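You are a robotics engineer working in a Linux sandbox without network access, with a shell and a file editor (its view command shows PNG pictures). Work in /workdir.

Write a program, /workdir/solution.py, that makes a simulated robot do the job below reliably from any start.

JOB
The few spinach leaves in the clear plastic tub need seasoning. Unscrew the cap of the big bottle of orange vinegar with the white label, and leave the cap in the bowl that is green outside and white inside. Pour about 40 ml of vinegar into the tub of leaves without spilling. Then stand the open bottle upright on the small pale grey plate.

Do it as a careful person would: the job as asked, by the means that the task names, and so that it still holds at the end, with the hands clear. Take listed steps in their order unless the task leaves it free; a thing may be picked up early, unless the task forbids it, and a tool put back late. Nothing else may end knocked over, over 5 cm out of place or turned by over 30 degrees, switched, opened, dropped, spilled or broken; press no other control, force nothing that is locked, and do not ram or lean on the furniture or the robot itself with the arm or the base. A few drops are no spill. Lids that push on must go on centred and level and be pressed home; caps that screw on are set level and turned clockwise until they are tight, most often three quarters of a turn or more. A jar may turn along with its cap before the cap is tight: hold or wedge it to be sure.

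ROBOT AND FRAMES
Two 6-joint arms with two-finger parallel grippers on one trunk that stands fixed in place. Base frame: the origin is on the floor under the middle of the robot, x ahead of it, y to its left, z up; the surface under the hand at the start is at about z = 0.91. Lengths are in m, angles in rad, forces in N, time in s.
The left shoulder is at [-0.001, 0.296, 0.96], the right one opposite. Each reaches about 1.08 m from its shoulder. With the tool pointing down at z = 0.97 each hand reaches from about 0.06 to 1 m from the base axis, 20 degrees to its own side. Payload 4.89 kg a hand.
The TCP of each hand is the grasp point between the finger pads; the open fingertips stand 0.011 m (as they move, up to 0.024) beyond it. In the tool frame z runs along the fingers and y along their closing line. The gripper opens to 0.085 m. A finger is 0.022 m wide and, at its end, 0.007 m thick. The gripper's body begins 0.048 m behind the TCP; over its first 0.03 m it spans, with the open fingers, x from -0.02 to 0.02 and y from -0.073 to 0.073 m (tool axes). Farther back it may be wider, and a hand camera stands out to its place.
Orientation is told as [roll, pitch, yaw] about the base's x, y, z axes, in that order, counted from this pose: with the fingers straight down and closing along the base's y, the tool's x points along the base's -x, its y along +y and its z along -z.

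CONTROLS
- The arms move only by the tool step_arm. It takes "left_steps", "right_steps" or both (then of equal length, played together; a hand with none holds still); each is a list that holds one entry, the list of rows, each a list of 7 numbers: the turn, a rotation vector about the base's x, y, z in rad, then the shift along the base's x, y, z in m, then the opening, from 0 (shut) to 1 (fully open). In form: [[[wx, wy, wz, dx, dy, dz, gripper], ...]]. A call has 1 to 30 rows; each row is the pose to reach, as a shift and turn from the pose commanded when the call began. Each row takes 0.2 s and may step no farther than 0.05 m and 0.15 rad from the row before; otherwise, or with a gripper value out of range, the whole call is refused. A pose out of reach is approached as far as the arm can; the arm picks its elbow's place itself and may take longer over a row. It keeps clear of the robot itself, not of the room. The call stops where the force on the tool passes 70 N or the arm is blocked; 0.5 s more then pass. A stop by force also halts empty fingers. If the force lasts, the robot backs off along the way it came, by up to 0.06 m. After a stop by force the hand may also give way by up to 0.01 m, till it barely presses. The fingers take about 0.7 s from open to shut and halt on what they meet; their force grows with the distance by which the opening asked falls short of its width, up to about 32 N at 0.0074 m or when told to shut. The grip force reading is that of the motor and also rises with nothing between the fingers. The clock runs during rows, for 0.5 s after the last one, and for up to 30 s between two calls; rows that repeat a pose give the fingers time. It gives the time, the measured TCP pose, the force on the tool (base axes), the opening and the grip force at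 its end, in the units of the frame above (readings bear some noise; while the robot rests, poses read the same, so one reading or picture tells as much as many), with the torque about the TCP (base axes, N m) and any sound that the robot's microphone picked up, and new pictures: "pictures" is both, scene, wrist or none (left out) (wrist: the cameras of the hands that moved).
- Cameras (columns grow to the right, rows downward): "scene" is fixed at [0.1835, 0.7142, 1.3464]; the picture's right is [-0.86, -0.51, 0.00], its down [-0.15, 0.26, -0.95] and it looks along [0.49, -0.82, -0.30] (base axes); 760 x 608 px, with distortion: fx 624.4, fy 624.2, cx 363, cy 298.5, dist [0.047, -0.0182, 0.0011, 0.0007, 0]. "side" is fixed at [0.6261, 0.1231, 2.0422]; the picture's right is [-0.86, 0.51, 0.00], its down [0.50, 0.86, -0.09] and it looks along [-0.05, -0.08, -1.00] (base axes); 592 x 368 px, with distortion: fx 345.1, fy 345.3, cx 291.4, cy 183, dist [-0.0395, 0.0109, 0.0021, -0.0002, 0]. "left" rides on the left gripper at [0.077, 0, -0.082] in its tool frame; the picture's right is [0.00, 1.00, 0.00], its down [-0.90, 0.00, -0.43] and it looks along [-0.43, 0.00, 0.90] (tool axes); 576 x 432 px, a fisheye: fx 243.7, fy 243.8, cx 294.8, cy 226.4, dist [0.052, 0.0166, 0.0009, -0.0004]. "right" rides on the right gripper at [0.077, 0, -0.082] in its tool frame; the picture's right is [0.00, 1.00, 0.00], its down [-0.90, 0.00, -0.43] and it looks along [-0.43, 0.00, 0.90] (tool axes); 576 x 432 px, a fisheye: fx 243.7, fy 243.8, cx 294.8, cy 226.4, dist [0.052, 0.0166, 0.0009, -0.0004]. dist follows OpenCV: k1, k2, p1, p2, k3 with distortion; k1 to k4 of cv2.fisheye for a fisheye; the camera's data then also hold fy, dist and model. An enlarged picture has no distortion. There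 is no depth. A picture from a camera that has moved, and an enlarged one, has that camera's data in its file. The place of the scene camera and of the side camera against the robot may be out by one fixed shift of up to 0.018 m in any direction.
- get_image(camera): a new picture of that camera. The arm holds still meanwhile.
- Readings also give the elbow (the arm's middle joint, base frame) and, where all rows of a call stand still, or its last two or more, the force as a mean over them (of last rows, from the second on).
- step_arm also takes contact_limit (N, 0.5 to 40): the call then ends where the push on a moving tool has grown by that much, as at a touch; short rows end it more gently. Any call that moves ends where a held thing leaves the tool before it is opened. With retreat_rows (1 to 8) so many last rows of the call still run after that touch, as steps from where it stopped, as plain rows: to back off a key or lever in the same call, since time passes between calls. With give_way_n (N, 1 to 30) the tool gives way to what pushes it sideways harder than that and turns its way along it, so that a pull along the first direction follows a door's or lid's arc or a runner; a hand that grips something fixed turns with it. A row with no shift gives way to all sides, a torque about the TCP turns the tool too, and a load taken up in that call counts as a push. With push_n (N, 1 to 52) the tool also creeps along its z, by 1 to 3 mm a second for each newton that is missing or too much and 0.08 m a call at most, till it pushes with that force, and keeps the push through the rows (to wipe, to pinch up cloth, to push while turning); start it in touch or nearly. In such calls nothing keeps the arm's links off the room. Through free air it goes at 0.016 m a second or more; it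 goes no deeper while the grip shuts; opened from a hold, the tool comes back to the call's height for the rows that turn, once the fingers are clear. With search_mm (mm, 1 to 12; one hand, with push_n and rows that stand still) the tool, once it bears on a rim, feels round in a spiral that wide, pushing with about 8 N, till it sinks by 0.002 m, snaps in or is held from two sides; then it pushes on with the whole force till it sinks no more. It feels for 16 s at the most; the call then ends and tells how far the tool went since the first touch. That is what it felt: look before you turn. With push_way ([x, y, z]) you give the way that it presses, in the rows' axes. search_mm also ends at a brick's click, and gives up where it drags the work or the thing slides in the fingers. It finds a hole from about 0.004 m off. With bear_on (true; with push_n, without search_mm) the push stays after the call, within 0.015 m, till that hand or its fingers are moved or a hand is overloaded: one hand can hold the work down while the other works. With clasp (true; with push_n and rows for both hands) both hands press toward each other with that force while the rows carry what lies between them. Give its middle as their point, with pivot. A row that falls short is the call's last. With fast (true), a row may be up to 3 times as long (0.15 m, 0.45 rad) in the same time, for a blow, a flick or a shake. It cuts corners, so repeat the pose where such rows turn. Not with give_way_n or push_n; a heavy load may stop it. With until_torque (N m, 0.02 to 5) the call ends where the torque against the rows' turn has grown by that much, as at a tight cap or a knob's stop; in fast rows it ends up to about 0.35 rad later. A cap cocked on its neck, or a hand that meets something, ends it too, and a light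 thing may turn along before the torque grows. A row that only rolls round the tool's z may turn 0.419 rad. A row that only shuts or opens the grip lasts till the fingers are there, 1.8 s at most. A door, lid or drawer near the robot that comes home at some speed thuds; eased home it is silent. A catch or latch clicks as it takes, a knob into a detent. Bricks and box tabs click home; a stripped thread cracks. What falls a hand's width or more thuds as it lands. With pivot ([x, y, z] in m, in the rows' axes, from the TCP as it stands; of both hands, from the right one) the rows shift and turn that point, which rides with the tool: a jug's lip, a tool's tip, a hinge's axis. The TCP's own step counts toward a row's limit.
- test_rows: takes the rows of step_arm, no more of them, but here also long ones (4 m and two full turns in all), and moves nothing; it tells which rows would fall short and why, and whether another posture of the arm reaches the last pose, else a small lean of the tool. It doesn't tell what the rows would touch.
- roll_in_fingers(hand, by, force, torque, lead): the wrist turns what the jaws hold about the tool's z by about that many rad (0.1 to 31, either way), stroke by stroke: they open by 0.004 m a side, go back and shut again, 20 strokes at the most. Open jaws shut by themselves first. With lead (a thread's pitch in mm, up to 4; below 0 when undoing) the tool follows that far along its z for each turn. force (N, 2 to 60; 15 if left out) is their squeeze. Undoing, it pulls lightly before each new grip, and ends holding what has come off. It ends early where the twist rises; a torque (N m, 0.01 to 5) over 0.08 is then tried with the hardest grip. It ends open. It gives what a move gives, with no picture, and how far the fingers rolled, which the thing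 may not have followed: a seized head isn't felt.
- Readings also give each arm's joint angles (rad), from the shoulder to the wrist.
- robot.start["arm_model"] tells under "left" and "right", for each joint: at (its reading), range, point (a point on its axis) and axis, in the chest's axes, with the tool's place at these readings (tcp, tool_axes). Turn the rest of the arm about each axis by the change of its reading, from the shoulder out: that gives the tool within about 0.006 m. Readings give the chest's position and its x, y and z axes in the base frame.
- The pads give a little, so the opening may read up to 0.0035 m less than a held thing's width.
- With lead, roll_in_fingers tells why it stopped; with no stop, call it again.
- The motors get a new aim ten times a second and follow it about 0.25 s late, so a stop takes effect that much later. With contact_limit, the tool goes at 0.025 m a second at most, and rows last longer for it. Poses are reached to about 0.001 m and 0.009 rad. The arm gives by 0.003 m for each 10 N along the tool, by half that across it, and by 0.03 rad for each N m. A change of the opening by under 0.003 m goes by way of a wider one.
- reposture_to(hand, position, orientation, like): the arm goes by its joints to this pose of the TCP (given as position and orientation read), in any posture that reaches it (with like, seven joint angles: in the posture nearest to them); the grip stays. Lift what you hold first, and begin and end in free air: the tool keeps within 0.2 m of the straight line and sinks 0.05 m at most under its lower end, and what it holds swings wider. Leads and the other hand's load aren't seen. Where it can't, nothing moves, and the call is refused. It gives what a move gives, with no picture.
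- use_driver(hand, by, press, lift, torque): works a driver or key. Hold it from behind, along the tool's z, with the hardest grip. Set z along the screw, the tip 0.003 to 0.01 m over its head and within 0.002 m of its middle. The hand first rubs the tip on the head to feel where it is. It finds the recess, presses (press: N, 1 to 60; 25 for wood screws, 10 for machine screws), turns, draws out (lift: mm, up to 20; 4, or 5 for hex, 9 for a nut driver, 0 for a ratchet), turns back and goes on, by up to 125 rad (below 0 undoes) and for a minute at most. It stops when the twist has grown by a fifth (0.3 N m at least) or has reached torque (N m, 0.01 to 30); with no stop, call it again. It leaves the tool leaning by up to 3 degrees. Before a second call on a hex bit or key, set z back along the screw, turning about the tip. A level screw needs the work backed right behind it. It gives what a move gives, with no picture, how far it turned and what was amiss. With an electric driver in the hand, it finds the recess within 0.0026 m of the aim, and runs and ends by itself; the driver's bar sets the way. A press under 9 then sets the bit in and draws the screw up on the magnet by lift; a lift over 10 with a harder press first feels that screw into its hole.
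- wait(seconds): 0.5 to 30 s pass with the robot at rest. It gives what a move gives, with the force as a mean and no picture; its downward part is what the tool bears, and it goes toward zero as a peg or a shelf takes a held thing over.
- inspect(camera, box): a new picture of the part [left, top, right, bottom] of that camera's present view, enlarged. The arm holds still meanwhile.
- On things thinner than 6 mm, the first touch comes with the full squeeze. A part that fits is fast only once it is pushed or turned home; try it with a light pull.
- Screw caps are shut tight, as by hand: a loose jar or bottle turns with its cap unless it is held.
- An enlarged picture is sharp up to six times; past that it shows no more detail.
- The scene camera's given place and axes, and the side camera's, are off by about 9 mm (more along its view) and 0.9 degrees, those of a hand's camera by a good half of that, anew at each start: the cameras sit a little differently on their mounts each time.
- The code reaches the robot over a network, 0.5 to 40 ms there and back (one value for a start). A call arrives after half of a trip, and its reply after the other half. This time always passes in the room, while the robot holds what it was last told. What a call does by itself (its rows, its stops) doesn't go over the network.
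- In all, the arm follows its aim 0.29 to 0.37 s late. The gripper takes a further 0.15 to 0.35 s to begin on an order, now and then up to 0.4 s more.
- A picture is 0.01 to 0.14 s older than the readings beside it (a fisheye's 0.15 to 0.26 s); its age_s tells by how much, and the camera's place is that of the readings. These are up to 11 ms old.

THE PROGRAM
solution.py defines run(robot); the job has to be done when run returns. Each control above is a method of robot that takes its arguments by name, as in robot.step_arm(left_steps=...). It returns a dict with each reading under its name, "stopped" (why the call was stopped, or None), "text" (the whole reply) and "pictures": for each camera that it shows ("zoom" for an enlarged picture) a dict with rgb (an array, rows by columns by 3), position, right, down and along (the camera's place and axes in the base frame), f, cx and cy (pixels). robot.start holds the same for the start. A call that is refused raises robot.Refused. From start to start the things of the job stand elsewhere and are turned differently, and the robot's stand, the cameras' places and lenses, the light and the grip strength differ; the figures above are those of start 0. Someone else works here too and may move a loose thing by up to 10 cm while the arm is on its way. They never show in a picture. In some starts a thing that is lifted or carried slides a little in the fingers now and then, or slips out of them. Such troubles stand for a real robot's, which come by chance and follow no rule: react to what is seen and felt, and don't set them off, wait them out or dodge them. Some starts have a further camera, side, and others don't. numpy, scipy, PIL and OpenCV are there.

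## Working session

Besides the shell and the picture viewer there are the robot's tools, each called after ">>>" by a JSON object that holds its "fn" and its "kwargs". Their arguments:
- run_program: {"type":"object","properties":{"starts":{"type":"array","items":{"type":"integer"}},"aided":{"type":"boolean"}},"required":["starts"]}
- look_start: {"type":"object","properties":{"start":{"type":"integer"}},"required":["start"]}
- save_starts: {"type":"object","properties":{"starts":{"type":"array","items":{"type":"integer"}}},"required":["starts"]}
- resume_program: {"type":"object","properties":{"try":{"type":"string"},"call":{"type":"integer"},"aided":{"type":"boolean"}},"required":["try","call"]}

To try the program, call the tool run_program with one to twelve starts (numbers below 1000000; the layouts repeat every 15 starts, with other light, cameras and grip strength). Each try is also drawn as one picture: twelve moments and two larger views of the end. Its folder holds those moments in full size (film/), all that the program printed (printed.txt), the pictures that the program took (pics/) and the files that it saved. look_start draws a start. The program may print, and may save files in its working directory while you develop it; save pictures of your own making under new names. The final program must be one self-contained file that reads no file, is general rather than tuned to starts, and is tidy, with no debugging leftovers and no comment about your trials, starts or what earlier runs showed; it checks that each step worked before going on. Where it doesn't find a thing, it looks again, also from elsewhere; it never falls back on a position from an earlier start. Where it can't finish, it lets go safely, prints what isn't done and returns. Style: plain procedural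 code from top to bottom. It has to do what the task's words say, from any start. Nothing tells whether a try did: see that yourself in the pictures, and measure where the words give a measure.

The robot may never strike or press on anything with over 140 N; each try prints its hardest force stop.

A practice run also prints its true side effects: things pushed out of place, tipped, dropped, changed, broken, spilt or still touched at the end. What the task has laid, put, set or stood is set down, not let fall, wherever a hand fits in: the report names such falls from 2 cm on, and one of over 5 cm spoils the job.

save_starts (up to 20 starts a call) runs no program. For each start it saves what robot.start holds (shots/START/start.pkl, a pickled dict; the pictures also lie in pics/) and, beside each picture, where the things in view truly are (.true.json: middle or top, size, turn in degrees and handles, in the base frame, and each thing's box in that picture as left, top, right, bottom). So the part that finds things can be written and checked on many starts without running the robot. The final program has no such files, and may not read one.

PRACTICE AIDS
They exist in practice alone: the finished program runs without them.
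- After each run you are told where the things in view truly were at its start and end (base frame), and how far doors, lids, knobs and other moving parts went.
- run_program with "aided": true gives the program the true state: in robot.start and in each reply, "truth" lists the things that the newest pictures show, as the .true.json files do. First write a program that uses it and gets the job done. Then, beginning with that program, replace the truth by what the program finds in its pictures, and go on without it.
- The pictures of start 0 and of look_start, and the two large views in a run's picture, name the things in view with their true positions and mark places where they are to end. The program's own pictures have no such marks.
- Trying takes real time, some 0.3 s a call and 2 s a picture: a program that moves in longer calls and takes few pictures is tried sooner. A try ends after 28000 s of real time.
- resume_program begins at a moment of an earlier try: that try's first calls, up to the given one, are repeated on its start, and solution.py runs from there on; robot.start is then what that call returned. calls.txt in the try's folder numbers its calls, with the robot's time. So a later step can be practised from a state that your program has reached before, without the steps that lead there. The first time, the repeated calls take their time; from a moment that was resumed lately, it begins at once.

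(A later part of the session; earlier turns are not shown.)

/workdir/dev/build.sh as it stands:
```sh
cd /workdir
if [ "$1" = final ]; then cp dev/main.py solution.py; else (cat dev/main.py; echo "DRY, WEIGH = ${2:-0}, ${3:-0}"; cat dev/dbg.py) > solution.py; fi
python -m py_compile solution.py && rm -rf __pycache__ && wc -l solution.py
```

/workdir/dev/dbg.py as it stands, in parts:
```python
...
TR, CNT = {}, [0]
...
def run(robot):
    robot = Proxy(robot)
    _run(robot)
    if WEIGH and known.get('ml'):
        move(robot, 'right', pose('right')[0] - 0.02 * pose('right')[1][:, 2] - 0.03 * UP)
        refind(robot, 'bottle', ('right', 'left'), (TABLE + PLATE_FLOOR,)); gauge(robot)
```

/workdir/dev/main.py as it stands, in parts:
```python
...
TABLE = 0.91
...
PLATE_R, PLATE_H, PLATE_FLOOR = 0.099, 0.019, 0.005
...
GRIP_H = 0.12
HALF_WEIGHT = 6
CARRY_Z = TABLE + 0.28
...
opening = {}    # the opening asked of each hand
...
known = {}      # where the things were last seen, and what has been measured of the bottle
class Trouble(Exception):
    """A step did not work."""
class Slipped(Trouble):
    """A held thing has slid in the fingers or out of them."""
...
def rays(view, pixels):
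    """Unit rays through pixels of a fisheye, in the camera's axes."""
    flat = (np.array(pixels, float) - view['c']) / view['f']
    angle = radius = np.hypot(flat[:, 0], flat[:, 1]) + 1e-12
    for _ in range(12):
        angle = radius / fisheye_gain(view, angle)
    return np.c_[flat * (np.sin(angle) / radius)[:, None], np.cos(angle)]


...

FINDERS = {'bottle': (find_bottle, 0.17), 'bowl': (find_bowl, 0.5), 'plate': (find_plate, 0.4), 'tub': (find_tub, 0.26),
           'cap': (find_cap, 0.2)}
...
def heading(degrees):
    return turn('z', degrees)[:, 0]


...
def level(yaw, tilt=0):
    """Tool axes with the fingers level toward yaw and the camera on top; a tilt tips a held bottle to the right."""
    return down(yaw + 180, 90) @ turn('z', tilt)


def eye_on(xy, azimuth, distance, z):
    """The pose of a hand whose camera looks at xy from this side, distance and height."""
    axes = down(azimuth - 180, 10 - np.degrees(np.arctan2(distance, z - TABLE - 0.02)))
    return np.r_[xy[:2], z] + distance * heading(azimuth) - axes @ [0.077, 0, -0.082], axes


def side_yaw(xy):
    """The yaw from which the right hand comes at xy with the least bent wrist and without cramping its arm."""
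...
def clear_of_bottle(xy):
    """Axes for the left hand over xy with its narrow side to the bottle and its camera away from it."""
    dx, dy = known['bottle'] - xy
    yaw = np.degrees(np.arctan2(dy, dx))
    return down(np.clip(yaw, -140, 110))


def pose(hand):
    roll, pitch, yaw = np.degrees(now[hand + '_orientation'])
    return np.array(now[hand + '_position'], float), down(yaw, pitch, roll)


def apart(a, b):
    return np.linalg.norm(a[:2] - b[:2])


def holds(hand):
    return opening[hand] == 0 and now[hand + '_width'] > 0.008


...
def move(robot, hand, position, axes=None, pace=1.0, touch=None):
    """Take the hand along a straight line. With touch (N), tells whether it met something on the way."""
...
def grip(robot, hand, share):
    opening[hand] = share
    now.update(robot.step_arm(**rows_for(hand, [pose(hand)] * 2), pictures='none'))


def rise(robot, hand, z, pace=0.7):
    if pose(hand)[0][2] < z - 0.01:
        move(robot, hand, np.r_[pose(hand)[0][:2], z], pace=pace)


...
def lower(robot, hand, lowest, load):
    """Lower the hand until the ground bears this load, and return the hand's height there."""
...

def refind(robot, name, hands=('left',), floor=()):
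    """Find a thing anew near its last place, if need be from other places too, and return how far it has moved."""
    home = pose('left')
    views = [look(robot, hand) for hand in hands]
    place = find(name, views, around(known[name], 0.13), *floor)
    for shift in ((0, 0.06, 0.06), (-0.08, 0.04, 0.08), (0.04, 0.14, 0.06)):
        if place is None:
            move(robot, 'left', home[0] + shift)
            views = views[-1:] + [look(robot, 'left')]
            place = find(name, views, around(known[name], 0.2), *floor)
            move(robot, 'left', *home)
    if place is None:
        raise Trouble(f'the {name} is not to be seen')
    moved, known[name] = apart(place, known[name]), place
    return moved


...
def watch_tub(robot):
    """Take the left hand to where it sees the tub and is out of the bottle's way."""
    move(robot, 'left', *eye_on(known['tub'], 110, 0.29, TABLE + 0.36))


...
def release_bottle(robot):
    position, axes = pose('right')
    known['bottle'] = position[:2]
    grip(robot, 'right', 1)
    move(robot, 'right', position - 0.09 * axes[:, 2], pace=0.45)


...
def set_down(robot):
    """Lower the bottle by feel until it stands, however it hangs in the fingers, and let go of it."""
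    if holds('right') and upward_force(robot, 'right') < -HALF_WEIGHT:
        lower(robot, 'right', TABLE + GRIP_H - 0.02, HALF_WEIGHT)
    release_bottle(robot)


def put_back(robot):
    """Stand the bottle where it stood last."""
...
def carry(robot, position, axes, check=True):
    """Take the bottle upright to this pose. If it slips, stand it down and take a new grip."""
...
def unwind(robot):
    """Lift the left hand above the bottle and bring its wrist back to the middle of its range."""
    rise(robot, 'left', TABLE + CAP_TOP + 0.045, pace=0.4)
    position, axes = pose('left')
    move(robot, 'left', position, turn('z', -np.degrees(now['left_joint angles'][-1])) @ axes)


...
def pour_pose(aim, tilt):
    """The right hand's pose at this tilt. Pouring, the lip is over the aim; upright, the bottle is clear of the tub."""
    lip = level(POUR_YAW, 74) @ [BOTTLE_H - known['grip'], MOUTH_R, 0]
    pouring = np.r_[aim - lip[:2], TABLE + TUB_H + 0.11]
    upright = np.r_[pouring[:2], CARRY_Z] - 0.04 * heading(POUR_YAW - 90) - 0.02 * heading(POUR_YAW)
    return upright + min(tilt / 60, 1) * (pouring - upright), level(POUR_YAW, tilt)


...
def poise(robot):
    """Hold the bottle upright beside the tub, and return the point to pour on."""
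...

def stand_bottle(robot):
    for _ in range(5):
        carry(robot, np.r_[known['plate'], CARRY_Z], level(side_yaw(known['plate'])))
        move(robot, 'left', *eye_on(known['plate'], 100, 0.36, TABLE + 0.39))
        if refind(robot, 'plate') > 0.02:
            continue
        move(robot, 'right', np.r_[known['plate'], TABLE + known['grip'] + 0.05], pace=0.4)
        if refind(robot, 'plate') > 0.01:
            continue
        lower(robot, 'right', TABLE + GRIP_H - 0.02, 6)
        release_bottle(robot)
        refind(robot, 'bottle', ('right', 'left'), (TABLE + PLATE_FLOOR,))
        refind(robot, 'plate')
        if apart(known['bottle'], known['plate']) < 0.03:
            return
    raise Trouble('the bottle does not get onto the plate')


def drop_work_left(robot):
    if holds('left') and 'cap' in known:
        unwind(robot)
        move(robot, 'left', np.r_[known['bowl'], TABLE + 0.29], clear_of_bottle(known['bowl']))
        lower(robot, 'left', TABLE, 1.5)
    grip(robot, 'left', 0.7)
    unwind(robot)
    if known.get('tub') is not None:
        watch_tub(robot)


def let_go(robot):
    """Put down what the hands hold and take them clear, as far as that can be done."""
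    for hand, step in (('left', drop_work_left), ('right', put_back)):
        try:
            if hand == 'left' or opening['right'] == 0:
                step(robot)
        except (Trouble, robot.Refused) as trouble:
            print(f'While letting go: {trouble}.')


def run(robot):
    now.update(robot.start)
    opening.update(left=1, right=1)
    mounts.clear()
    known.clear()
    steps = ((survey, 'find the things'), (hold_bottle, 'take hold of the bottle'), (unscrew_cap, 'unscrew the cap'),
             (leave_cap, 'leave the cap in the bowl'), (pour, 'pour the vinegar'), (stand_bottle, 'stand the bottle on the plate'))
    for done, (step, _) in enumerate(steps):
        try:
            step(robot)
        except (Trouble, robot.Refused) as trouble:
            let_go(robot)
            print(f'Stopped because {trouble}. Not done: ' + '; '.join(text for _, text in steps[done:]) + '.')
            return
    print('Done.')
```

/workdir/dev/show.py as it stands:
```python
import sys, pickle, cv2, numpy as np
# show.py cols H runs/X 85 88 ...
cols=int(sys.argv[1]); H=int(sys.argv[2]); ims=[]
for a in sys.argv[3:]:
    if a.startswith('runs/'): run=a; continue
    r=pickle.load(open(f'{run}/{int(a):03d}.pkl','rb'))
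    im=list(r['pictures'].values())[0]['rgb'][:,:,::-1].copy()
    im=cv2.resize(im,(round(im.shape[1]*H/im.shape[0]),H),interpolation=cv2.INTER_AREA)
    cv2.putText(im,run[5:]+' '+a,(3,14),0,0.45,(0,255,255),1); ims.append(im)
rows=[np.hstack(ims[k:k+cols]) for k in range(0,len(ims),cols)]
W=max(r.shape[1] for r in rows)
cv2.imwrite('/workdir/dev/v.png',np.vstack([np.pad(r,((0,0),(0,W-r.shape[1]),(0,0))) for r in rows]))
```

```bash
cd /workdir; grep -E "lift|in hand|force|find_band" runs/012_start40/log.txt | sed -E 's/ q \[.*\] ?/ /; s/step_arm right //; s/\[[- 0-9.]*\] F/F/' | cut -c1-150 | head -90
```

```text
2 move<lift t 150.4 [0.5512, 0.0687, 1.0334] F [0.6, 0.0, -11.9] w 0.0767 
3 force [-0.09, 0.03, -0.14] [0.23, -0.01, -11.59]
4 move<lift t 152.6 [0.5507, 0.0683, 1.041] F [-0.1, 0.0, -1.0] w 0.0781 stopped in row 1 (right hand): the force on the tool changed by as much as wa
6 inspect right close_up<check_grip<lift
     in hand bottle [-0.0077  0.0004  0.001 ] 0
    find_band [0.1306 0.2255]
7 force [-0.05, 0.05, -0.03] [0.05, 0.0, 0.49]
8 force [-0.01, -0.14, 0.11] [-0.19, -0.48, 0.28]
36 move<lift t 191.9 [0.5538, 0.0707, 1.0421] F [-0.9, 2.7, -1.0] w 0.0767 
37 force [0.0, -0.45, 0.19] [0.51, 2.1, 2.3]
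38 force [0.13, -0.27, 0.2] [0.94, 2.12, 3.11]
66 move<lift t 228.2 [0.5525, 0.0693, 1.0356] F [-0.2, 0.0, -11.8] w 0.077 
67 force [-0.13, -0.07, 0.02] [0.0, 0.16, -10.96]
68 move<lift t 230.2 [0.5528, 0.0696, 1.0406] F [0.2, 0.2, -0.7] w 0.0782 stopped in row 1 (right hand): the force on the tool changed by as much as w
70 inspect right close_up<check_grip<lift
     in hand bottle [-0.0076 -0.0003 -0.0008] 0
    find_band [0.1334 0.249 ]
71 force [0.03, 0.12, -0.29] [-0.42, -3.68, 0.07]
72 force [-0.19, 0.04, 0.2] [-0.13, -3.37, -0.07]
100 move<lift t 267.6 [0.5528, 0.0685, 1.0356] F [0.1, -0.6, -11.4] w 0.0766 
101 force [0.02, -0.41, 0.26] [-0.4, 0.36, -5.73]
102 force [-0.37, 0.29, -0.24] [-0.61, -0.31, 3.0]
130 move<lift t 304.8 [0.5525, 0.0688, 1.0372] F [0.3, -1.0, -11.2] w 0.0764 
131 force [-0.08, 0.29, -0.02] [1.08, 1.37, 1.02]
132 force [-0.2, -0.04, 0.02] [1.42, 1.63, 2.53]
160 move<lift t 342.6 [0.553, 0.0688, 1.0369] F [0.2, 0.1, -11.4] w 0.0761 
161 force [0.04, -0.11, -0.13] [0.12, 0.05, -11.26]
162 move<lift t 350.3 [0.5535, 0.0699, 1.1889] F [-0.3, -1.1, -11.3] w 0.0761 
164 inspect right close_up<check_grip<lift
     in hand bottle [ 0.0033  0.0005 -0.0009] 0
    find_band [0.1222 0.21  ]
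165 force [-0.22, -0.03, -0.16] [0.15, 0.13, -11.28]
166 force [-0.29, 0.23, -0.07] [-0.02, -0.03, -11.4]
168 move<lower<set_down<put_back<g t 362.6 [0.5536, 0.0692, 1.0384] F [0.7, -0.2, -11.4] w 0.0755 stopped in row 10 (right hand): the force on the too
169 force [0.04, -0.01, -0.16] [-0.21, -0.1, -11.56]
171 force [-0.17, -0.03, 0.01] [0.16, -0.07, -11.1]
173 force [-0.13, 0.09, -0.03] [0.19, 0.38, -11.3]
175 force [-0.14, -0.23, -0.2] [0.23, -0.05, -11.46]
177 force [0.26, 0.01, -0.16] [0.15, 0.01, -11.19]
179 move<lower<set_down<put_back<g t 373.1 [0.5532, 0.0696, 1.0315] F [1.0, 0.2, -10.2] w 0.0755 stopped in row 4 (right hand): the force on the tool 
180 force [-0.01, 0.04, -0.04] [0.57, 0.05, -10.41]
182 force [0.02, 0.06, 0.15] [-0.8, 0.03, -7.05]
184 force [-0.12, -0.23, 0.0] [-1.38, -0.11, -2.25]
212 move<lift t 413.5 [0.5534, 0.0692, 1.0373] F [0.7, 0.2, -11.6] w 0.075 
213 force [-0.04, 0.01, 0.19] [-0.03, -0.13, -11.34]
214 move<lift t 416.3 [0.5538, 0.0687, 1.0601] F [-0.1, -0.5, 0.0] w 0.0775 stopped in row 1 (right hand): the force on the tool changed by as much as
216 inspect right close_up<check_grip<lift
     in hand bottle [-0.0266 -0.0003 -0.0006] 0
    find_band [0.139  0.0156]
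217 force [-0.25, -0.13, 0.19] [-2.27, 2.11, 2.79]
245 move<lift t 452.7 [0.554, 0.0682, 1.0348] F [0.3, 0.7, -11.3] w 0.0735 
246 force [-0.04, 0.39, 0.08] [-0.09, -0.16, -11.11]
247 move<lift t 460.5 [0.5535, 0.0706, 1.1917] F [-0.7, 0.5, -10.9] w 0.0735 
249 inspect right close_up<check_grip<lift
     in hand bottle [0.0034 0.0008 0.0002] 0
    find_band [0.1204 0.2036]
250 force [-0.08, 0.03, -0.26] [0.19, -0.07, -11.41]
251 force [-0.06, 0.13, -0.08] [-0.27, -0.12, -11.44]
253 move<lower<set_down<put_back<g t 473.5 [0.5541, 0.0717, 1.029] F [-0.8, -0.7, -8.0] w 0.0735 stopped in row 14 (right hand): the force on the tool
254 force [-0.16, 0.11, -0.11] [-0.1, -0.1, -9.99]
256 force [-0.12, 0.23, 0.13] [0.03, -0.02, -10.92]
258 force [-0.08, 0.45, 0.25] [-0.85, 0.34, -6.75]
260 force [0.08, 0.08, -0.21] [-1.86, 1.77, -3.31]
```

```bash
cd /workdir; python - <<'E'
s=open('dev/main.py').read()
def rep(a,b,n=1):
    global s
    assert s.count(a)==n,(s.count(a),a)
    s=s.replace(a,b)
def between(a,b,new):
    global s
    i=s.index(a); j=s.index(b,i)
    s=s[:i]+new+s[j:]
rep("for _ in range(12):\n        if not holds('right'):","for _ in range(25):\n        if not holds('right'):")
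rep("(find_bowl, 0.5), 'plate': (find_plate, 0.4)","(find_bowl, 0.45), 'plate': (find_plate, 0.35)")
rep("def refind(robot, name, hands=('left',), floor=()):","def refind(robot, name, hands=('left',)):")
rep("    home = pose('left')\n","    home = pose('left')\n    floor = [TABLE + PLATE_FLOOR] if name == 'bottle' and apart(known['bottle'], known['plate']) < PLATE_R else []\n")
rep("position - 0.09 * axes[:, 2], pace=0.45)","position - 0.11 * axes[:, 2], pace=0.45)")
between("def stand_bottle(","def run(",'''def stand_bottle(robot):
    """Set the bottle down in the middle of the plate and see that it stands there."""
    for _ in range(6):
        carry(robot, np.r_[known['plate'], CARRY_Z], level(side_yaw(known['plate'])), check=False)
        move(robot, 'left', *eye_on(known['plate'], 100, 0.36, TABLE + 0.39))
        if refind(robot, 'plate') > 0.02:
            continue
        touched = move(robot, 'right', np.r_[known['plate'], TABLE + GRIP_H + 0.06], touch=HALF_WEIGHT)
        if refind(robot, 'plate') > 0.01 and not touched:
            continue
        set_down(robot)
        refind(robot, 'plate')
        refind(robot, 'bottle', ('right', 'left'))
        if apart(known['bottle'], known['plate']) < 0.022:
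            return
    raise Trouble('the bottle does not get onto the plate')


def free_left_hand(robot):
    if holds('left') and 'cap' in known:
        unwind(robot)
        move(robot, 'left', np.r_[known['bowl'], TABLE + 0.29], clear_of_bottle(known['bowl']))
        lower(robot, 'left', TABLE, 1.5)
    grip(robot, 'left', 0.6)
    unwind(robot)
    if known.get('tub') is not None:
        watch_tub(robot)


def free_right_hand(robot):
    if opening['right'] == 0:
        put_back(robot)


def let_go(robot):
    """Put down what the hands hold and take them clear, as far as that can be done."""
    for step in (free_left_hand, free_right_hand):
        try:
            step(robot)
        except (Trouble, robot.Refused) as trouble:
            print(f'While letting go: {trouble}.')


''')
open('dev/main.py','w').write(s)
d=open('dev/dbg.py').read()
d=d.replace("refind(robot, 'bottle', ('right', 'left'), (TABLE + PLATE_FLOOR,)); gauge","refind(robot, 'bottle', ('right', 'left')); gauge").replace("- 0.02 * pose('right')[1][:, 2] ","")
open('dev/dbg.py','w').write(d)
E
cat > dev/faults.py <<'E'

# ---- fault injection, scenario chosen by the bottle's true place
SCEN = {(0.591, -0.114): 'shift', (0.507, 0.02): 'moved', (0.561, -0.08): 'late', (0.514, 0.071): 'capneck', (0.448, -0.085): 'captable',
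        (0.499, 0.039): 'giveupcap', (0.559, 0.109): 'giveuppour', (0.502, 0.036): 'late2', (0.497, 0.062): 'capfall', (0.544, -0.134): 'blind'}
S = {}
def once(key):
    if key in S: return False
    S[key] = 1; print('INJECT', key, CNT[0], end='; '); return True
_survey, _refind, _reaches, _unscrew, _lay, _tip, _find = survey, refind, reaches, unscrew_cap, lay_cap, tip, find
def survey(robot):
    _survey(robot)
    S['s'] = min(SCEN.items(), key=lambda kv: apart(np.array(kv[0]), known['bottle']))[1]; print('scenario', S['s'])
    if S['s'] == 'moved':
        for n, a in (('bottle', 250), ('bowl', 100), ('plate', 200), ('tub', 300)): known[n] = known[n].copy(); known[n][:2] += 0.1 * heading(a)[:2]
def refind(robot, name, hands=('left',)):
    m = _refind(robot, name, hands); w = sys._getframe(1).f_code.co_name; S[name, w] = S.get((name, w), 0) + 1
    plan = {'late': {('bottle', 'close_in', 2): (0.04, 120), ('bowl', 'lay_cap', 1): (0.07, 90), ('tub', 'poise', 2): (0.08, 200), ('plate', 'stand_bottle', 1): (0.07, 250)},
            'late2': {('bottle', 'close_in', 3): (0.02, 120), ('bottle', 'take_bottle', 1): (0.09, 270), ('plate', 'stand_bottle', 2): (0.035, 100)}}.get(S['s'], {})
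    key = (name, w, S[name, w])
    if key in plan and once(key):
        known[name] = known[name].copy(); known[name][:2] += plan[key][0] * heading(plan[key][1])[:2]
        if key == ('plate', 'stand_bottle', 2): move(robot, 'right', np.r_[known['plate'], pose('right')[0][2]], pace=0.3)
    return m
def reaches(robot, hand, poses):
    return _reaches(robot, hand, poses) and not (S['s'] == 'shift' and hand == 'left' and once('reach'))
def unscrew_cap(robot):
    _unscrew(robot)
    if S['s'] == 'capneck' and once('capneck'): grip(robot, 'left', 0.7)
def lay_cap(robot):
    if S['s'] in ('captable', 'capfall') and once('cap'):
        xy = (known['bottle'] + known['bowl']) / 2 + [-0.05, 0]
        move(robot, 'left', np.r_[xy, TABLE + 0.29], clear_of_bottle(xy))
        if S['s'] == 'captable': move(robot, 'left', np.r_[xy, TABLE + 0.04], touch=3)
        grip(robot, 'left', 0.6); rise(robot, 'left', TABLE + 0.29); raise Slipped('injected')
    if S['s'] == 'giveupcap': raise Trouble('injected')
    return _lay(robot)
def tip(robot, amount, keep):
    if S['s'] == 'giveuppour': move(robot, 'right', *pour_pose(poise(robot), 55), pace=0.7); raise Trouble('injected')
    return _tip(robot, amount, keep)
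def find(name, views, area, *floor):
    w = sys._getframe(2).f_code.co_name + sys._getframe(3).f_code.co_name
    if S.get('s') == 'blind':
        k = ('blind', name, w); S[k] = S.get(k, 0) + 1
        if S[k] <= 2 and name != 'cap': return None
    return _find(name, views, area, *floor)
E
sh dev/build.sh dev 1 0; cat dev/faults.py >> solution.py; python -m py_compile solution.py; rm -rf __pycache__
```

```text
1008 solution.py
```

>>> {"fn": "run_program", "kwargs": {"starts": [32,33,34,35,36,37,38,39,41,42], "aided": true}}

```text
start 32: the program ran to its end; ended at 322 s after 209 calls; force stops 0; side effects: none; picture: runs/013_start32/film.png
truly, at the start (base frame, m): cider vinegar bottle middle [0.591, -0.114, 1.033], turned -134.0 degrees; cereal bowl middle [0.603, 0.192, 0.944], turned 58.0 degrees; clear salad tub middle [0.917, 0.19, 0.952], turned 5.0 degrees; side plate middle [0.618, -0.325, 0.92], turned -136.0 degrees; lid middle [0.591, -0.114, 1.152], turned -134.0 degrees
truly, at the end (base frame, m): cider vinegar bottle middle [0.631, -0.329, 1.039], turned -162.0 degrees; cereal bowl middle [0.603, 0.192, 0.944], turned 58.0 degrees; clear salad tub middle [0.917, 0.19, 0.952], turned 5.0 degrees; side plate middle [0.618, -0.325, 0.92], turned -136.0 degrees; salt canister spout middle [0.822, -0.064, 1.047], turned to -0.0 degrees (shut 0.0, open 60.0); seasoning jar flip lid middle [0.793, 0.037, 1.04], turned to -0.0 degrees (shut 0.0, open 150.0); seasoning jar middle [0.793, 0.038, 0.973], turned -20.0 degrees; table fork middle [0.882, -0.182, 0.956], turned -50.0 degrees; salt canister middle [0.83, -0.045, 0.979], turned -24.0 degrees; black plastic bowl middle [0.907, -0.212, 0.939], turned -90.0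 degrees; lid middle [0.605, 0.192, 0.925], turned -41.0 degrees; spinach leaf middle [0.843, -0.58, 0.977], turned -42.0 degrees; spinach leaf middle [0.867, -0.559, 0.973], turned 107.0 degrees
truly, parts that move: seasoning jar flip lid turns from 0 (shut) to 150 (open) degrees: -0 at the start, -0 to -0 on the way, -0 at the end; salt canister spout turns from 0 (shut) to 60 (open) degrees: -0 at the start, -0 to -0 on the way, -0 at the end; tap spout turns from 0 (shut) to -65 (open) degrees: 0 at the start, 0 to 0 on the way, 0 at the end
scenario shift
gauge 775.4; INJECT reach 54; CALL put_back 64
CALL put_back 132
SLID bottle 166 close_up<check_grip<lift<carry<poise<pour [-5.8  0.1 -1.6] 3
weight 1000; weight 960; Poured about 40 ml.
SLID bottle 190 refind<refind<stand_bottle [-9.3 -0.3  0.9] 7
Done.

start 33: the program ran to its end; ended at 241 s after 141 calls; force stops 0; side effects: none; picture: runs/013_start33/film.png
truly, at the start (base frame, m): cider vinegar bottle middle [0.507, 0.02, 1.033], turned -40.0 degrees; cereal bowl middle [0.586, 0.322, 0.944], turned -86.0 degrees; clear salad tub middle [0.857, 0.254, 0.952], turned -10.0 degrees; side plate middle [0.52, -0.212, 0.92], turned -82.0 degrees; lid middle [0.507, 0.02, 1.152], turned -40.0 degrees
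truly, at the end (base frame, m): cider vinegar bottle middle [0.519, -0.213, 1.039], turned -73.0 degrees; cereal bowl middle [0.586, 0.322, 0.944], turned -86.0 degrees; clear salad tub middle [0.857, 0.254, 0.952], turned -10.0 degrees; side plate middle [0.52, -0.212, 0.92], turned -82.0 degrees; seasoning jar flip lid middle [0.743, 0.087, 1.04], turned to -0.0 degrees (shut 0.0, open 150.0); salt canister spout middle [0.772, -0.014, 1.047], turned to -0.0 degrees (shut 0.0, open 60.0); seasoning jar middle [0.743, 0.088, 0.973], turned -20.0 degrees; salt canister middle [0.78, 0.005, 0.979], turned -24.0 degrees; table fork middle [0.832, -0.132, 0.956], turned -50.0 degrees
truly, parts that move: seasoning jar flip lid turns from 0 (shut) to 150 (open) degrees: -0 at the start, -0 to -0 on the way, -0 at the end; salt canister spout turns from 0 (shut) to 60 (open) degrees: -0 at the start, -0 to -0 on the way, -0 at the end; tap spout turns from 0 (shut) to -65 (open) degrees: 0 at the start, 0 to 0 on the way, 0 at the end
scenario moved
gauge 770.8; weight 1000; weight 960; Poured about 40 ml.
Done.

start 34: the program ran to its end; ended at 328 s after 212 calls; force stops 0; side effects: none; picture: runs/013_start34/film.png
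truly, at the start (base frame, m): cider vinegar bottle middle [0.561, -0.08, 1.033], turned -34.0 degrees; cereal bowl middle [0.558, 0.195, 0.944], turned -93.0 degrees; clear salad tub middle [0.867, 0.19, 0.952], turned 5.0 degrees; side plate middle [0.644, -0.347, 0.92], turned 7.0 degrees; lid middle [0.561, -0.08, 1.152], turned -34.0 degrees; seasoning jar flip lid middle [0.743, 0.038, 1.04], turned to -0.0 degrees (shut 0.0, open 150.0)
truly, at the end (base frame, m): cider vinegar bottle middle [0.645, -0.347, 1.039], turned -55.0 degrees; cereal bowl middle [0.56, 0.196, 0.944], turned -94.0 degrees; clear salad tub middle [0.867, 0.19, 0.952], turned 5.0 degrees; side plate middle [0.644, -0.347, 0.92], turned 7.0 degrees; salt canister spout middle [0.772, -0.064, 1.047], turned to -0.0 degrees (shut 0.0, open 60.0); seasoning jar flip lid middle [0.743, 0.038, 1.04], turned to -0.0 degrees (shut 0.0, open 150.0); table fork middle [0.832, -0.182, 0.956], turned -50.0 degrees; black plastic bowl middle [0.857, -0.212, 0.939], turned -90.0 degrees; salt canister middle [0.78, -0.045, 0.979], turned -24.0 degrees; seasoning jar middle [0.743, 0.038, 0.973], turned -20.0 degrees; spinach leaf middle [0.817, -0.558, 0.973], turned 107.0 degrees; spinach leaf middle [0.8, -0.573, 0.964], turned 161.0 degrees; spinach leaf middle [0.793, -0.579, 0.977], turned -42.0 degrees; spinach leaf middle [0.818, -0.565, 0.975], turned 104.0 degrees; spinach leaf middle [0.789, -0.59, 0.971], turned -47.0 degrees; spinach leaf middle [0.808, -0.574, 0.969], turned -26.0 degrees
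truly, parts that move: seasoning jar flip lid turns from 0 (shut) to 150 (open) degrees: -0 at the start, -0 to -0 on the way, -0 at the end; salt canister spout turns from 0 (shut) to 60 (open) degrees: -0 at the start, -0 to -0 on the way, -0 at the end; tap spout turns from 0 (shut) to -65 (open) degrees: 0 at the start, 0 to 0 on the way, 0 at the end
scenario late
INJECT ('bottle', 'close_in', 2) 42; gauge None; gauge 771.8; INJECT ('bowl', 'lay_cap', 1) 81; LOW bowl 84 0.54 [ 4. -1.]
CALL put_back 112
SLID bottle 146 close_up<check_grip<lift<carry<poise<pour [-2.5 -0.2 -0.4] 0
weight 1000; INJECT ('tub', 'poise', 2) 152; weight 960; Poured about 40 ml.
SLID bottle 180 refind<refind<stand_bottle [-2.8  0.1 -0.6] 0
INJECT ('plate', 'stand_bottle', 1) 180; Done.

start 35: the program ran to its end; ended at 251 s after 151 calls; force stops 0; side effects: none; picture: runs/013_start35/film.png
truly, at the start (base frame, m): cider vinegar bottle middle [0.514, 0.071, 1.033], turned -86.0 degrees; cereal bowl middle [0.584, 0.28, 0.944], turned -106.0 degrees; clear salad tub middle [0.867, 0.24, 0.952], turned 5.0 degrees; side plate middle [0.61, -0.203, 0.92], turned -136.0 degrees; lid middle [0.514, 0.071, 1.152], turned -86.0 degrees; seasoning jar flip lid middle [0.743, 0.087, 1.04], turned to -0.0 degrees (shut 0.0, open 150.0); seasoning jar middle [0.743, 0.088, 0.973], turned -20.0 degrees; salt canister spout middle [0.772, -0.014, 1.047], turned to -0.0 degrees (shut 0.0, open 60.0)
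truly, at the end (base frame, m): cider vinegar bottle middle [0.609, -0.205, 1.039], turned -117.0 degrees; cereal bowl middle [0.584, 0.28, 0.944], turned -106.0 degrees; clear salad tub middle [0.867, 0.24, 0.952], turned 5.0 degrees; side plate middle [0.61, -0.203, 0.92], turned -136.0 degrees; seasoning jar flip lid middle [0.743, 0.087, 1.04], turned to -0.0 degrees (shut 0.0, open 150.0); salt canister spout middle [0.772, -0.014, 1.047], turned to -0.0 degrees (shut 0.0, open 60.0); table fork middle [0.832, -0.132, 0.956], turned -50.0 degrees; salt canister middle [0.78, 0.005, 0.979], turned -24.0 degrees; seasoning jar middle [0.743, 0.088, 0.973], turned -20.0 degrees; black plastic bowl middle [0.857, -0.162, 0.939], turned -90.0 degrees; lid middle [0.586, 0.283, 0.925], turned -1.0 degrees; spinach leaf middle [0.817, -0.509, 0.973], turned 107.0 degrees; spinach leaf middle [0.793, -0.53, 0.977], turned -42.0 degrees
truly, parts that move: seasoning jar flip lid turns from 0 (shut) to 150 (open) degrees: -0 at the start, -0 to -0 on the way, -0 at the end; salt canister spout turns from 0 (shut) to 60 (open) degrees: -0 at the start, -0 to -0 on the way, -0 at the end; tap spout turns from 0 (shut) to -65 (open) degrees: 0 at the start, 0 to 0 on the way, 0 at the end
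scenario capneck
gauge 774.9; INJECT capneck 58; CALL fetch_cap 59
weight 1000; weight 960; Poured about 40 ml.
SLID bottle 132 refind<refind<stand_bottle [-4.   0.4 -0.1] 1
Done.

start 36: the program ran to its end; ended at 278 s after 163 calls; force stops 0; side effects: none; picture: runs/013_start36/film.png
truly, at the start (base frame, m): cider vinegar bottle middle [0.448, -0.085, 1.033], turned -66.0 degrees; cereal bowl middle [0.469, 0.168, 0.944], turned -68.0 degrees; clear salad tub middle [0.817, 0.19, 0.952], turned 5.0 degrees; side plate middle [0.49, -0.367, 0.92], turned 101.0 degrees; lid middle [0.448, -0.085, 1.152], turned -66.0 degrees; seasoning jar flip lid middle [0.693, 0.038, 1.04], turned to -0.0 degrees (shut 0.0, open 150.0); salt canister spout middle [0.722, -0.064, 1.047], turned to -0.0 degrees (shut 0.0, open 60.0); seasoning jar middle [0.693, 0.038, 0.973], turned -20.0 degrees
truly, at the end (base frame, m): cider vinegar bottle middle [0.49, -0.367, 1.039], turned -106.0 degrees; cereal bowl middle [0.472, 0.168, 0.944], turned -67.0 degrees; clear salad tub middle [0.817, 0.19, 0.952], turned 5.0 degrees; side plate middle [0.49, -0.367, 0.92], turned 101.0 degrees; salt canister spout middle [0.722, -0.064, 1.047], turned to -0.0 degrees (shut 0.0, open 60.0); seasoning jar flip lid middle [0.693, 0.038, 1.04], turned to -0.0 degrees (shut 0.0, open 150.0); table fork middle [0.782, -0.182, 0.956], turned -50.0 degrees; seasoning jar middle [0.693, 0.038, 0.973], turned -20.0 degrees; salt canister middle [0.73, -0.045, 0.979], turned -24.0 degrees; black plastic bowl middle [0.807, -0.212, 0.939], turned -90.0 degrees; spinach leaf middle [0.743, -0.579, 0.977], turned -42.0 degrees; spinach leaf middle [0.767, -0.558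, 0.973], turned 107.0 degrees; spinach leaf middle [0.739, -0.59, 0.971], turned -47.0 degrees
truly, parts that move: seasoning jar flip lid turns from 0 (shut) to 150 (open) degrees: -0 at the start, -0 to -0 on the way, -0 at the end; salt canister spout turns from 0 (shut) to 60 (open) degrees: -0 at the start, -0 to -0 on the way, -0 at the end; tap spout turns from 0 (shut) to -65 (open) degrees: 0 at the start, 0 to 0 on the way, 0 at the end
scenario captable
gauge 771.3; INJECT cap 60; CALL fetch_cap 64
LOW cap 75 -0.00 [  -1.  -159.8]
weight 1000; weight 960; Poured about 40 ml.
Done.

start 37: the program ran to its end; ended at 158 s after 78 calls; force stops 0; side effects: none; picture: runs/013_start37/film.png
truly, at the start (base frame, m): cider vinegar bottle middle [0.499, 0.039, 1.033], turned -105.0 degrees; cereal bowl middle [0.523, 0.265, 0.944], turned -87.0 degrees; clear salad tub middle [0.853, 0.289, 0.952], turned 3.0 degrees; side plate middle [0.595, -0.255, 0.92], turned -4.0 degrees; lid middle [0.499, 0.039, 1.152], turned -105.0 degrees
truly, at the end (base frame, m): cider vinegar bottle middle [0.5, 0.038, 1.033], turned -106.0 degrees; cereal bowl middle [0.523, 0.265, 0.944], turned -87.0 degrees; clear salad tub middle [0.853, 0.289, 0.952], turned 3.0 degrees; side plate middle [0.595, -0.255, 0.92], turned -4.0 degrees; lid middle [0.523, 0.267, 0.925], turned -19.0 degrees; spinach leaf middle [0.784, 0.323, 0.918], turned -72.0 degrees; seasoning jar flip lid middle [0.743, 0.137, 1.04], turned to -0.0 degrees (shut 0.0, open 150.0); salt canister spout middle [0.772, 0.036, 1.047], turned to -0.0 degrees (shut 0.0, open 60.0); seasoning jar middle [0.743, 0.138, 0.973], turned -20.0 degrees; spinach leaf middle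 [0.935, 0.307, 0.919], turned 68.0 degrees; spinach leaf middle [0.848, 0.259, 0.918], turned -2.0 degrees; salt canister middle [0.78, 0.055, 0.979], turned -24.0 degrees; table fork middle [0.832, -0.082, 0.956], turned -50.0 degrees
truly, parts that move: seasoning jar flip lid turns from 0 (shut) to 150 (open) degrees: -0 at the start, -0 to -0 on the way, -0 at the end; salt canister spout turns from 0 (shut) to 60 (open) degrees: -0 at the start, -0 to -0 on the way, -0 at the end
scenario giveupcap
gauge 775.6; CALL put_back 75
Stopped because injected. Not done: leave the cap in the bowl; pour the vinegar; stand the bottle on the plate.

start 38: the program ran to its end; ended at 249 s after 154 calls; force stops 0; side effects: none; picture: runs/013_start38/film.png
truly, at the start (base frame, m): cider vinegar bottle middle [0.559, 0.109, 1.033], turned -5.0 degrees; cereal bowl middle [0.577, 0.344, 0.944], turned -157.0 degrees; clear salad tub middle [0.867, 0.29, 0.952], turned 5.0 degrees; side plate middle [0.56, -0.131, 0.92], turned 94.0 degrees; lid middle [0.559, 0.109, 1.152], turned -5.0 degrees; seasoning jar flip lid middle [0.743, 0.138, 1.04], turned to -0.0 degrees (shut 0.0, open 150.0); seasoning jar middle [0.743, 0.138, 0.973], turned -20.0 degrees; salt canister spout middle [0.772, 0.036, 1.047], turned to -0.0 degrees (shut 0.0, open 60.0)
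truly, at the end (base frame, m): cider vinegar bottle middle [0.559, 0.106, 1.033], turned 0.0 degrees; cereal bowl middle [0.578, 0.344, 0.944], turned -157.0 degrees; clear salad tub middle [0.867, 0.29, 0.952], turned 5.0 degrees; side plate middle [0.56, -0.131, 0.92], turned 94.0 degrees; seasoning jar flip lid middle [0.743, 0.138, 1.04], turned to -0.0 degrees (shut 0.0, open 150.0); seasoning jar middle [0.743, 0.138, 0.973], turned -20.0 degrees; salt canister spout middle [0.772, 0.036, 1.047], turned to -0.0 degrees (shut 0.0, open 60.0); salt canister middle [0.78, 0.055, 0.979], turned -24.0 degrees; lid middle [0.579, 0.342, 0.925], turned 86.0 degrees; spinach leaf middle [0.796, 0.322, 0.918], turned -69.0 degrees; spinach leaf middle [0.948, 0.312, 0.919], turned 70.0 degrees; spinach leaf middle [0.863, 0.26, 0.918], turned 0.0 degrees; table fork middle [0.832, -0.082, 0.956], turned -50.0 degrees; black plastic bowl middle [0.857, -0.112, 0.939], turned -90.0 degrees; tap spout middle [1.119, 0.726, 1.05], turned to 0.0 degrees (shut 0.0, open -65.0)
truly, parts that move: seasoning jar flip lid turns from 0 (shut) to 150 (open) degrees: -0 at the start, -0 to -0 on the way, -0 at the end; salt canister spout turns from 0 (shut) to 60 (open) degrees: -0 at the start, -0 to -0 on the way, -0 at the end; tap spout turns from 0 (shut) to -65 (open) degrees: 0 at the start, 0 to 0 on the way, 0 at the end
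scenario giveuppour
gauge 774.1; SLID bottle 91 close_up<check_grip<lift<carry<poise<pour [-10.7   0.    0.7] 0
CALL put_back 92
weight 1000; CALL put_back 141
Stopped because injected. Not done: pour the vinegar; stand the bottle on the plate.

start 39: the program ran to its end; ended at 322 s after 216 calls; force stops 0; side effects: none; picture: runs/013_start39/film.png
truly, at the start (base frame, m): cider vinegar bottle middle [0.502, 0.036, 1.033], turned -99.0 degrees; cereal bowl middle [0.484, 0.317, 0.944], turned -123.0 degrees; clear salad tub middle [0.817, 0.29, 0.952], turned 5.0 degrees; side plate middle [0.492, -0.231, 0.92], turned 154.0 degrees; lid middle [0.502, 0.036, 1.152], turned -99.0 degrees
truly, at the end (base frame, m): cider vinegar bottle middle [0.489, -0.23, 1.039], turned -126.0 degrees; cereal bowl middle [0.484, 0.317, 0.944], turned -123.0 degrees; clear salad tub middle [0.817, 0.29, 0.952], turned 5.0 degrees; side plate middle [0.492, -0.231, 0.92], turned 154.0 degrees; salt canister spout middle [0.722, 0.036, 1.047], turned to -0.0 degrees (shut 0.0, open 60.0); seasoning jar flip lid middle [0.693, 0.137, 1.04], turned to -0.0 degrees (shut 0.0, open 150.0); seasoning jar middle [0.693, 0.138, 0.973], turned -20.0 degrees; salt canister middle [0.73, 0.055, 0.979], turned -24.0 degrees; table fork middle [0.782, -0.082, 0.956], turned -50.0 degrees; black plastic bowl middle [0.807, -0.112, 0.939], turned -90.0 degrees
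truly, parts that move: seasoning jar flip lid turns from 0 (shut) to 150 (open) degrees: -0 at the start, -0 to -0 on the way, -0 at the end; salt canister spout turns from 0 (shut) to 60 (open) degrees: -0 at the start, -0 to -0 on the way, -0 at the end; tap spout turns from 0 (shut) to -65 (open) degrees: 0 at the start, 0 to 0 on the way, 0 at the end
scenario late2
INJECT ('bottle', 'take_bottle', 1) 32; INJECT ('bottle', 'close_in', 3) 53; gauge None; gauge 774.1; weight 1000; weight 960; Poured about 40 ml.
SLID bottle 142 refind<refind<stand_bottle [-3.9 -0.   0.1] 1
INJECT ('plate', 'stand_bottle', 2) 145; SLID bottle 191 close_up<check_grip<lift<carry<stand_bottle [ 6.5  0.2 -0.2] 0
Done.

start 41: the program ran to its end; ended at 237 s after 131 calls; force stops 0; side effects: none; picture: runs/013_start41/film.png
truly, at the start (base frame, m): cider vinegar bottle middle [0.497, 0.062, 1.033], turned -69.0 degrees; cereal bowl middle [0.517, 0.257, 0.944], turned -70.0 degrees; clear salad tub middle [0.817, 0.24, 0.952], turned 5.0 degrees; side plate middle [0.547, -0.18, 0.92], turned 6.0 degrees; lid middle [0.497, 0.062, 1.152], turned -69.0 degrees; salt canister spout middle [0.722, -0.014, 1.047], turned to -0.0 degrees (shut 0.0, open 60.0); seasoning jar flip lid middle [0.693, 0.087, 1.04], turned to -0.0 degrees (shut 0.0, open 150.0)
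truly, at the end (base frame, m): cider vinegar bottle middle [0.497, 0.063, 1.033], turned -69.0 degrees; cereal bowl middle [0.517, 0.257, 0.944], turned -70.0 degrees; clear salad tub middle [0.817, 0.24, 0.952], turned 5.0 degrees; side plate middle [0.547, -0.18, 0.92], turned 6.0 degrees; lid middle [0.46, 0.16, 0.917], turned 28.0 degrees; seasoning jar flip lid middle [0.693, 0.087, 1.04], turned to -0.0 degrees (shut 0.0, open 150.0); seasoning jar middle [0.693, 0.088, 0.973], turned -20.0 degrees; salt canister spout middle [0.722, -0.014, 1.047], turned to -0.0 degrees (shut 0.0, open 60.0); salt canister middle [0.73, 0.005, 0.979], turned -24.0 degrees; spinach leaf middle [0.746, 0.272, 0.918], turned -69.0 degrees; spinach leaf middle [0.898, 0.261, 0.919], turned 70.0 degrees; spinach leaf middle [0.814, 0.21, 0.918], turned 0.0 degrees; table fork middle [0.782, -0.132, 0.956], turned -50.0 degrees; tap spout middle [1.069, 0.675, 1.05], turned to 0.0 degrees (shut 0.0, open -65.0); black plastic bowl middle [0.807, -0.162, 0.939], turned -90.0 degrees
truly, parts that move: salt canister spout turns from 0 (shut) to 60 (open) degrees: -0 at the start, -0 to -0 on the way, -0 at the end; seasoning jar flip lid turns from 0 (shut) to 150 (open) degrees: -0 at the start, -0 to -0 on the way, -0 at the end; tap spout turns from 0 (shut) to -65 (open) degrees: 0 at the start, 0 to 0 on the way, 0 at the end
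scenario capfall
gauge 770.2; INJECT cap 60; SOUND 62 grip<lay_cap<leave_cap ['heard: thud']
CALL fetch_cap 62
LOW cap 73 -0.00 [  -1.1 -136.5]
LOW cap 105 -0.00 [14. 52.]
CALL fetch_cap 105
LOW cap 117 0.02 [ 30.9 -94.5]
CALL put_back 128
Stopped because the left hand felt no ground. Not done: leave the cap in the bowl; pour the vinegar; stand the bottle on the plate.

start 42: the program ran to its end; ended at 180 s after 115 calls; force stops 0; side effects: none; picture: runs/013_start42/film.png
truly, at the start (base frame, m): cider vinegar bottle middle [0.544, -0.134, 1.033], turned -171.0 degrees; cereal bowl middle [0.596, 0.203, 0.944], turned 39.0 degrees; clear salad tub middle [0.917, 0.19, 0.952], turned 5.0 degrees; side plate middle [0.627, -0.305, 0.92], turned -86.0 degrees; lid middle [0.544, -0.134, 1.152], turned -171.0 degrees
truly, at the end (base frame, m): cider vinegar bottle middle [0.545, -0.135, 1.033], turned -172.0 degrees; cereal bowl middle [0.598, 0.202, 0.944], turned 40.0 degrees; clear salad tub middle [0.917, 0.19, 0.952], turned 5.0 degrees; side plate middle [0.627, -0.305, 0.92], turned -86.0 degrees; spinach leaf middle [0.846, 0.222, 0.918], turned -69.0 degrees; spinach leaf middle [0.998, 0.211, 0.919], turned 70.0 degrees; spinach leaf middle [0.914, 0.16, 0.918], turned 0.0 degrees; seasoning jar flip lid middle [0.793, 0.037, 1.04], turned to -0.0 degrees (shut 0.0, open 150.0); lid middle [0.6, 0.201, 0.925], turned -91.0 degrees; salt canister spout middle [0.822, -0.064, 1.047], turned to -0.0 degrees (shut 0.0, open 60.0); seasoning jar middle [0.793, 0.038, 0.973], turned -20.0 degrees; salt canister middle [0.83, -0.045, 0.979], turned -24.0 degrees
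truly, parts that move: seasoning jar flip lid turns from 0 (shut) to 150 (open) degrees: -0 at the start, -0 to -0 on the way, -0 at the end; salt canister spout turns from 0 (shut) to 60 (open) degrees: -0 at the start, -0 to -0 on the way, -0 at the end
scenario blind
gauge 771.0; CALL put_back 112
Stopped because the left hand does not reach [0.85 0.42 1.3 ]. Not done: pour the vinegar; stand the bottle on the plate.
```

```bash
cd /workdir; grep -E "FIND cap|fetch_cap" runs/013_start41/log.txt | sed -E 's/ q \[.*\] ?/ /; s/step_arm left //' | cut -c1-190 | awk '!(/move<lower/ && seen[int($1/12)]++>0)' | head -50; python dev/show.py 4 330 runs/013_start41 $(grep -E "get_image.*fetch_cap" runs/013_start41/log.txt | cut -d' ' -f1 | head -8)
```

```text
63 grip<fetch_cap<g<leave_cap t 121.3 [0.4597, 0.1605, 1.2007] [ -0.1   0.2 -68.4] F [-0.1, 0.4, 0.4] w 0.0847 
64 move<unwind<fetch_cap<g<leave_cap t 123.3 [0.4585, 0.1604, 1.2008] [  0.    0.1 -16.7] F [0.6, -0.8, 0.4] w 0.0847 
65 move<fetch_cap<g<leave_cap t 125.6 [0.4091, 0.299, 1.2836] [  0.2 -22.3 -70.1] F [0.5, 0.0, -0.1] w 0.0847 
67 get_image left fetch_cap<g<leave_cap
68 move<fetch_cap<g<leave_cap t 128.8 [0.4769, 0.1905, 1.2587] [  -0.2   -6.4 -120. ] F [0.6, -0.6, 0.6] w 0.0847 
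70 get_image left fetch_cap<g<leave_cap
71 move<fetch_cap<g<leave_cap t 133.3 [0.4044, 0.1796, 1.2607] [  0.2 -10.8 -20.2] F [-0.6, 0.2, 0.3] w 0.0847 
73 get_image left fetch_cap<g<leave_cap
   FIND cap 3 [0.4589 0.0235] score -0.00 err [  -1.1 -136.5] 28.0 cpu 0.0
   FIND cap 3 [0.4577 0.1625] score 0.76 err [-2.3  2.5] 28.0 cpu 0.1
74 move<fetch_cap<g<leave_cap t 136.5 [0.458, 0.1638, 1.1984] [ -0.2  -0.1 -68.1] F [-1.0, 0.5, -0.5] w 0.0847 
75 move<fetch_cap<g<leave_cap t 144.7 [0.454, 0.1617, 1.0103] [ -0.2  -0.1 -68. ] F [-0.1, -0.1, -0.1] w 0.0847 
77 get_image left refind<refind<fetch_cap<g<leave_cap
   FIND cap 1 [0.4617 0.1685] score 0.56 err [1.7 8.5] 28.0 cpu 0.0
78 move<fetch_cap<g<leave_cap t 146.8 [0.4631, 0.1689, 1.0004] [ -0.2  -0.1 -68. ] F [-0.3, -0.5, 0.8] w 0.06 
80 move<lower<fetch_cap<g<leave_cap t 148.9 [0.4639, 0.1683, 0.9969] [ -0.1  -0.1 -68. ] F [-0.3, 0.4, 2.0] w 0.06 stopped in row 3 (left hand): the force on the tool changed by as much as w
84 move<fetch_cap<g<leave_cap t 152.7 [0.4612, 0.1676, 1.0006] [ -0.2  -0.1 -68. ] F [-0.1, -0.7, -0.1] w 0.06 
85 grip<fetch_cap<g<leave_cap t 154.5 [0.4612, 0.1676, 1.0007] [ -0.2  -0.1 -68. ] F [-0.1, 1.2, -0.8] w 0.0002 
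   FIND cap 1 [0.474 0.212] score -0.00 err [14. 52.] 28.0 cpu 0.0
106 grip<fetch_cap<g<leave_cap t 185.5 [0.5187, 0.2535, 1.0828] [  0.    0.2 -96.3] F [0.0, 0.6, 0.0] w 0.085 
107 move<rise<unwind<fetch_cap<g<leave_cap t 187.6 [0.5181, 0.2556, 1.202] [  0.    0.2 -96.3] F [-0.1, -0.4, -0.8] w 0.085 
108 move<unwind<fetch_cap<g<leave_cap t 190.8 [0.5177, 0.2545, 1.2007] [ 0.1  0.2 -3.9] F [0.7, 0.1, -0.2] w 0.085 
109 move<fetch_cap<g<leave_cap t 193.5 [0.4691, 0.3942, 1.2823] [ -0.1 -22.2 -69.6] F [-0.3, -0.1, 0.8] w 0.085 
111 get_image left fetch_cap<g<leave_cap
112 move<fetch_cap<g<leave_cap t 196.8 [0.5332, 0.2859, 1.2586] [-1.000e-01 -6.600e+00 -1.203e+02] F [0.1, 1.2, 0.8] w 0.085 
114 get_image left fetch_cap<g<leave_cap
115 move<fetch_cap<g<leave_cap t 201.2 [0.4629, 0.2771, 1.2628] [ -0.2 -10.4 -20.1] F [0.1, 0.1, -0.5] w 0.085 
117 get_image left fetch_cap<g<leave_cap
   FIND cap 3 [0.4909 0.0655] score 0.02 err [ 30.9 -94.5] 28.0 cpu 0.0
   FIND cap 3 [0.452 0.156] score 0.71 err [-8. -4.] 28.0 cpu 0.1
118 move<fetch_cap<g<leave_cap t 204.4 [0.4517, 0.1574, 1.2011] [  0.2  -0.2 -63.9] F [0.3, -0.1, -0.4] w 0.085 
119 move<fetch_cap<g<leave_cap t 212.7 [0.4516, 0.1541, 1.0089] [  0.2  -0.3 -63.8] F [0.4, 0.5, 0.4] w 0.085 
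121 get_image left refind<refind<fetch_cap<g<leave_cap
   FIND cap 1 [0.34 0.18] score 0.51 err [-120.   20.] 28.0 cpu 0.0
122 move<fetch_cap<g<leave_cap t 216.2 [0.3425, 0.1798, 1.0006] [  0.1  -0.1 -63.8] F [-0.8, -1.7, 0.4] w 0.0592 
124 move<lower<fetch_cap<g<leave_cap t 222.5 [0.3418, 0.1803, 0.9102] [  0.1  -0.1 -63.8] F [-0.2, -0.4, -0.2] w 0.0592 
```

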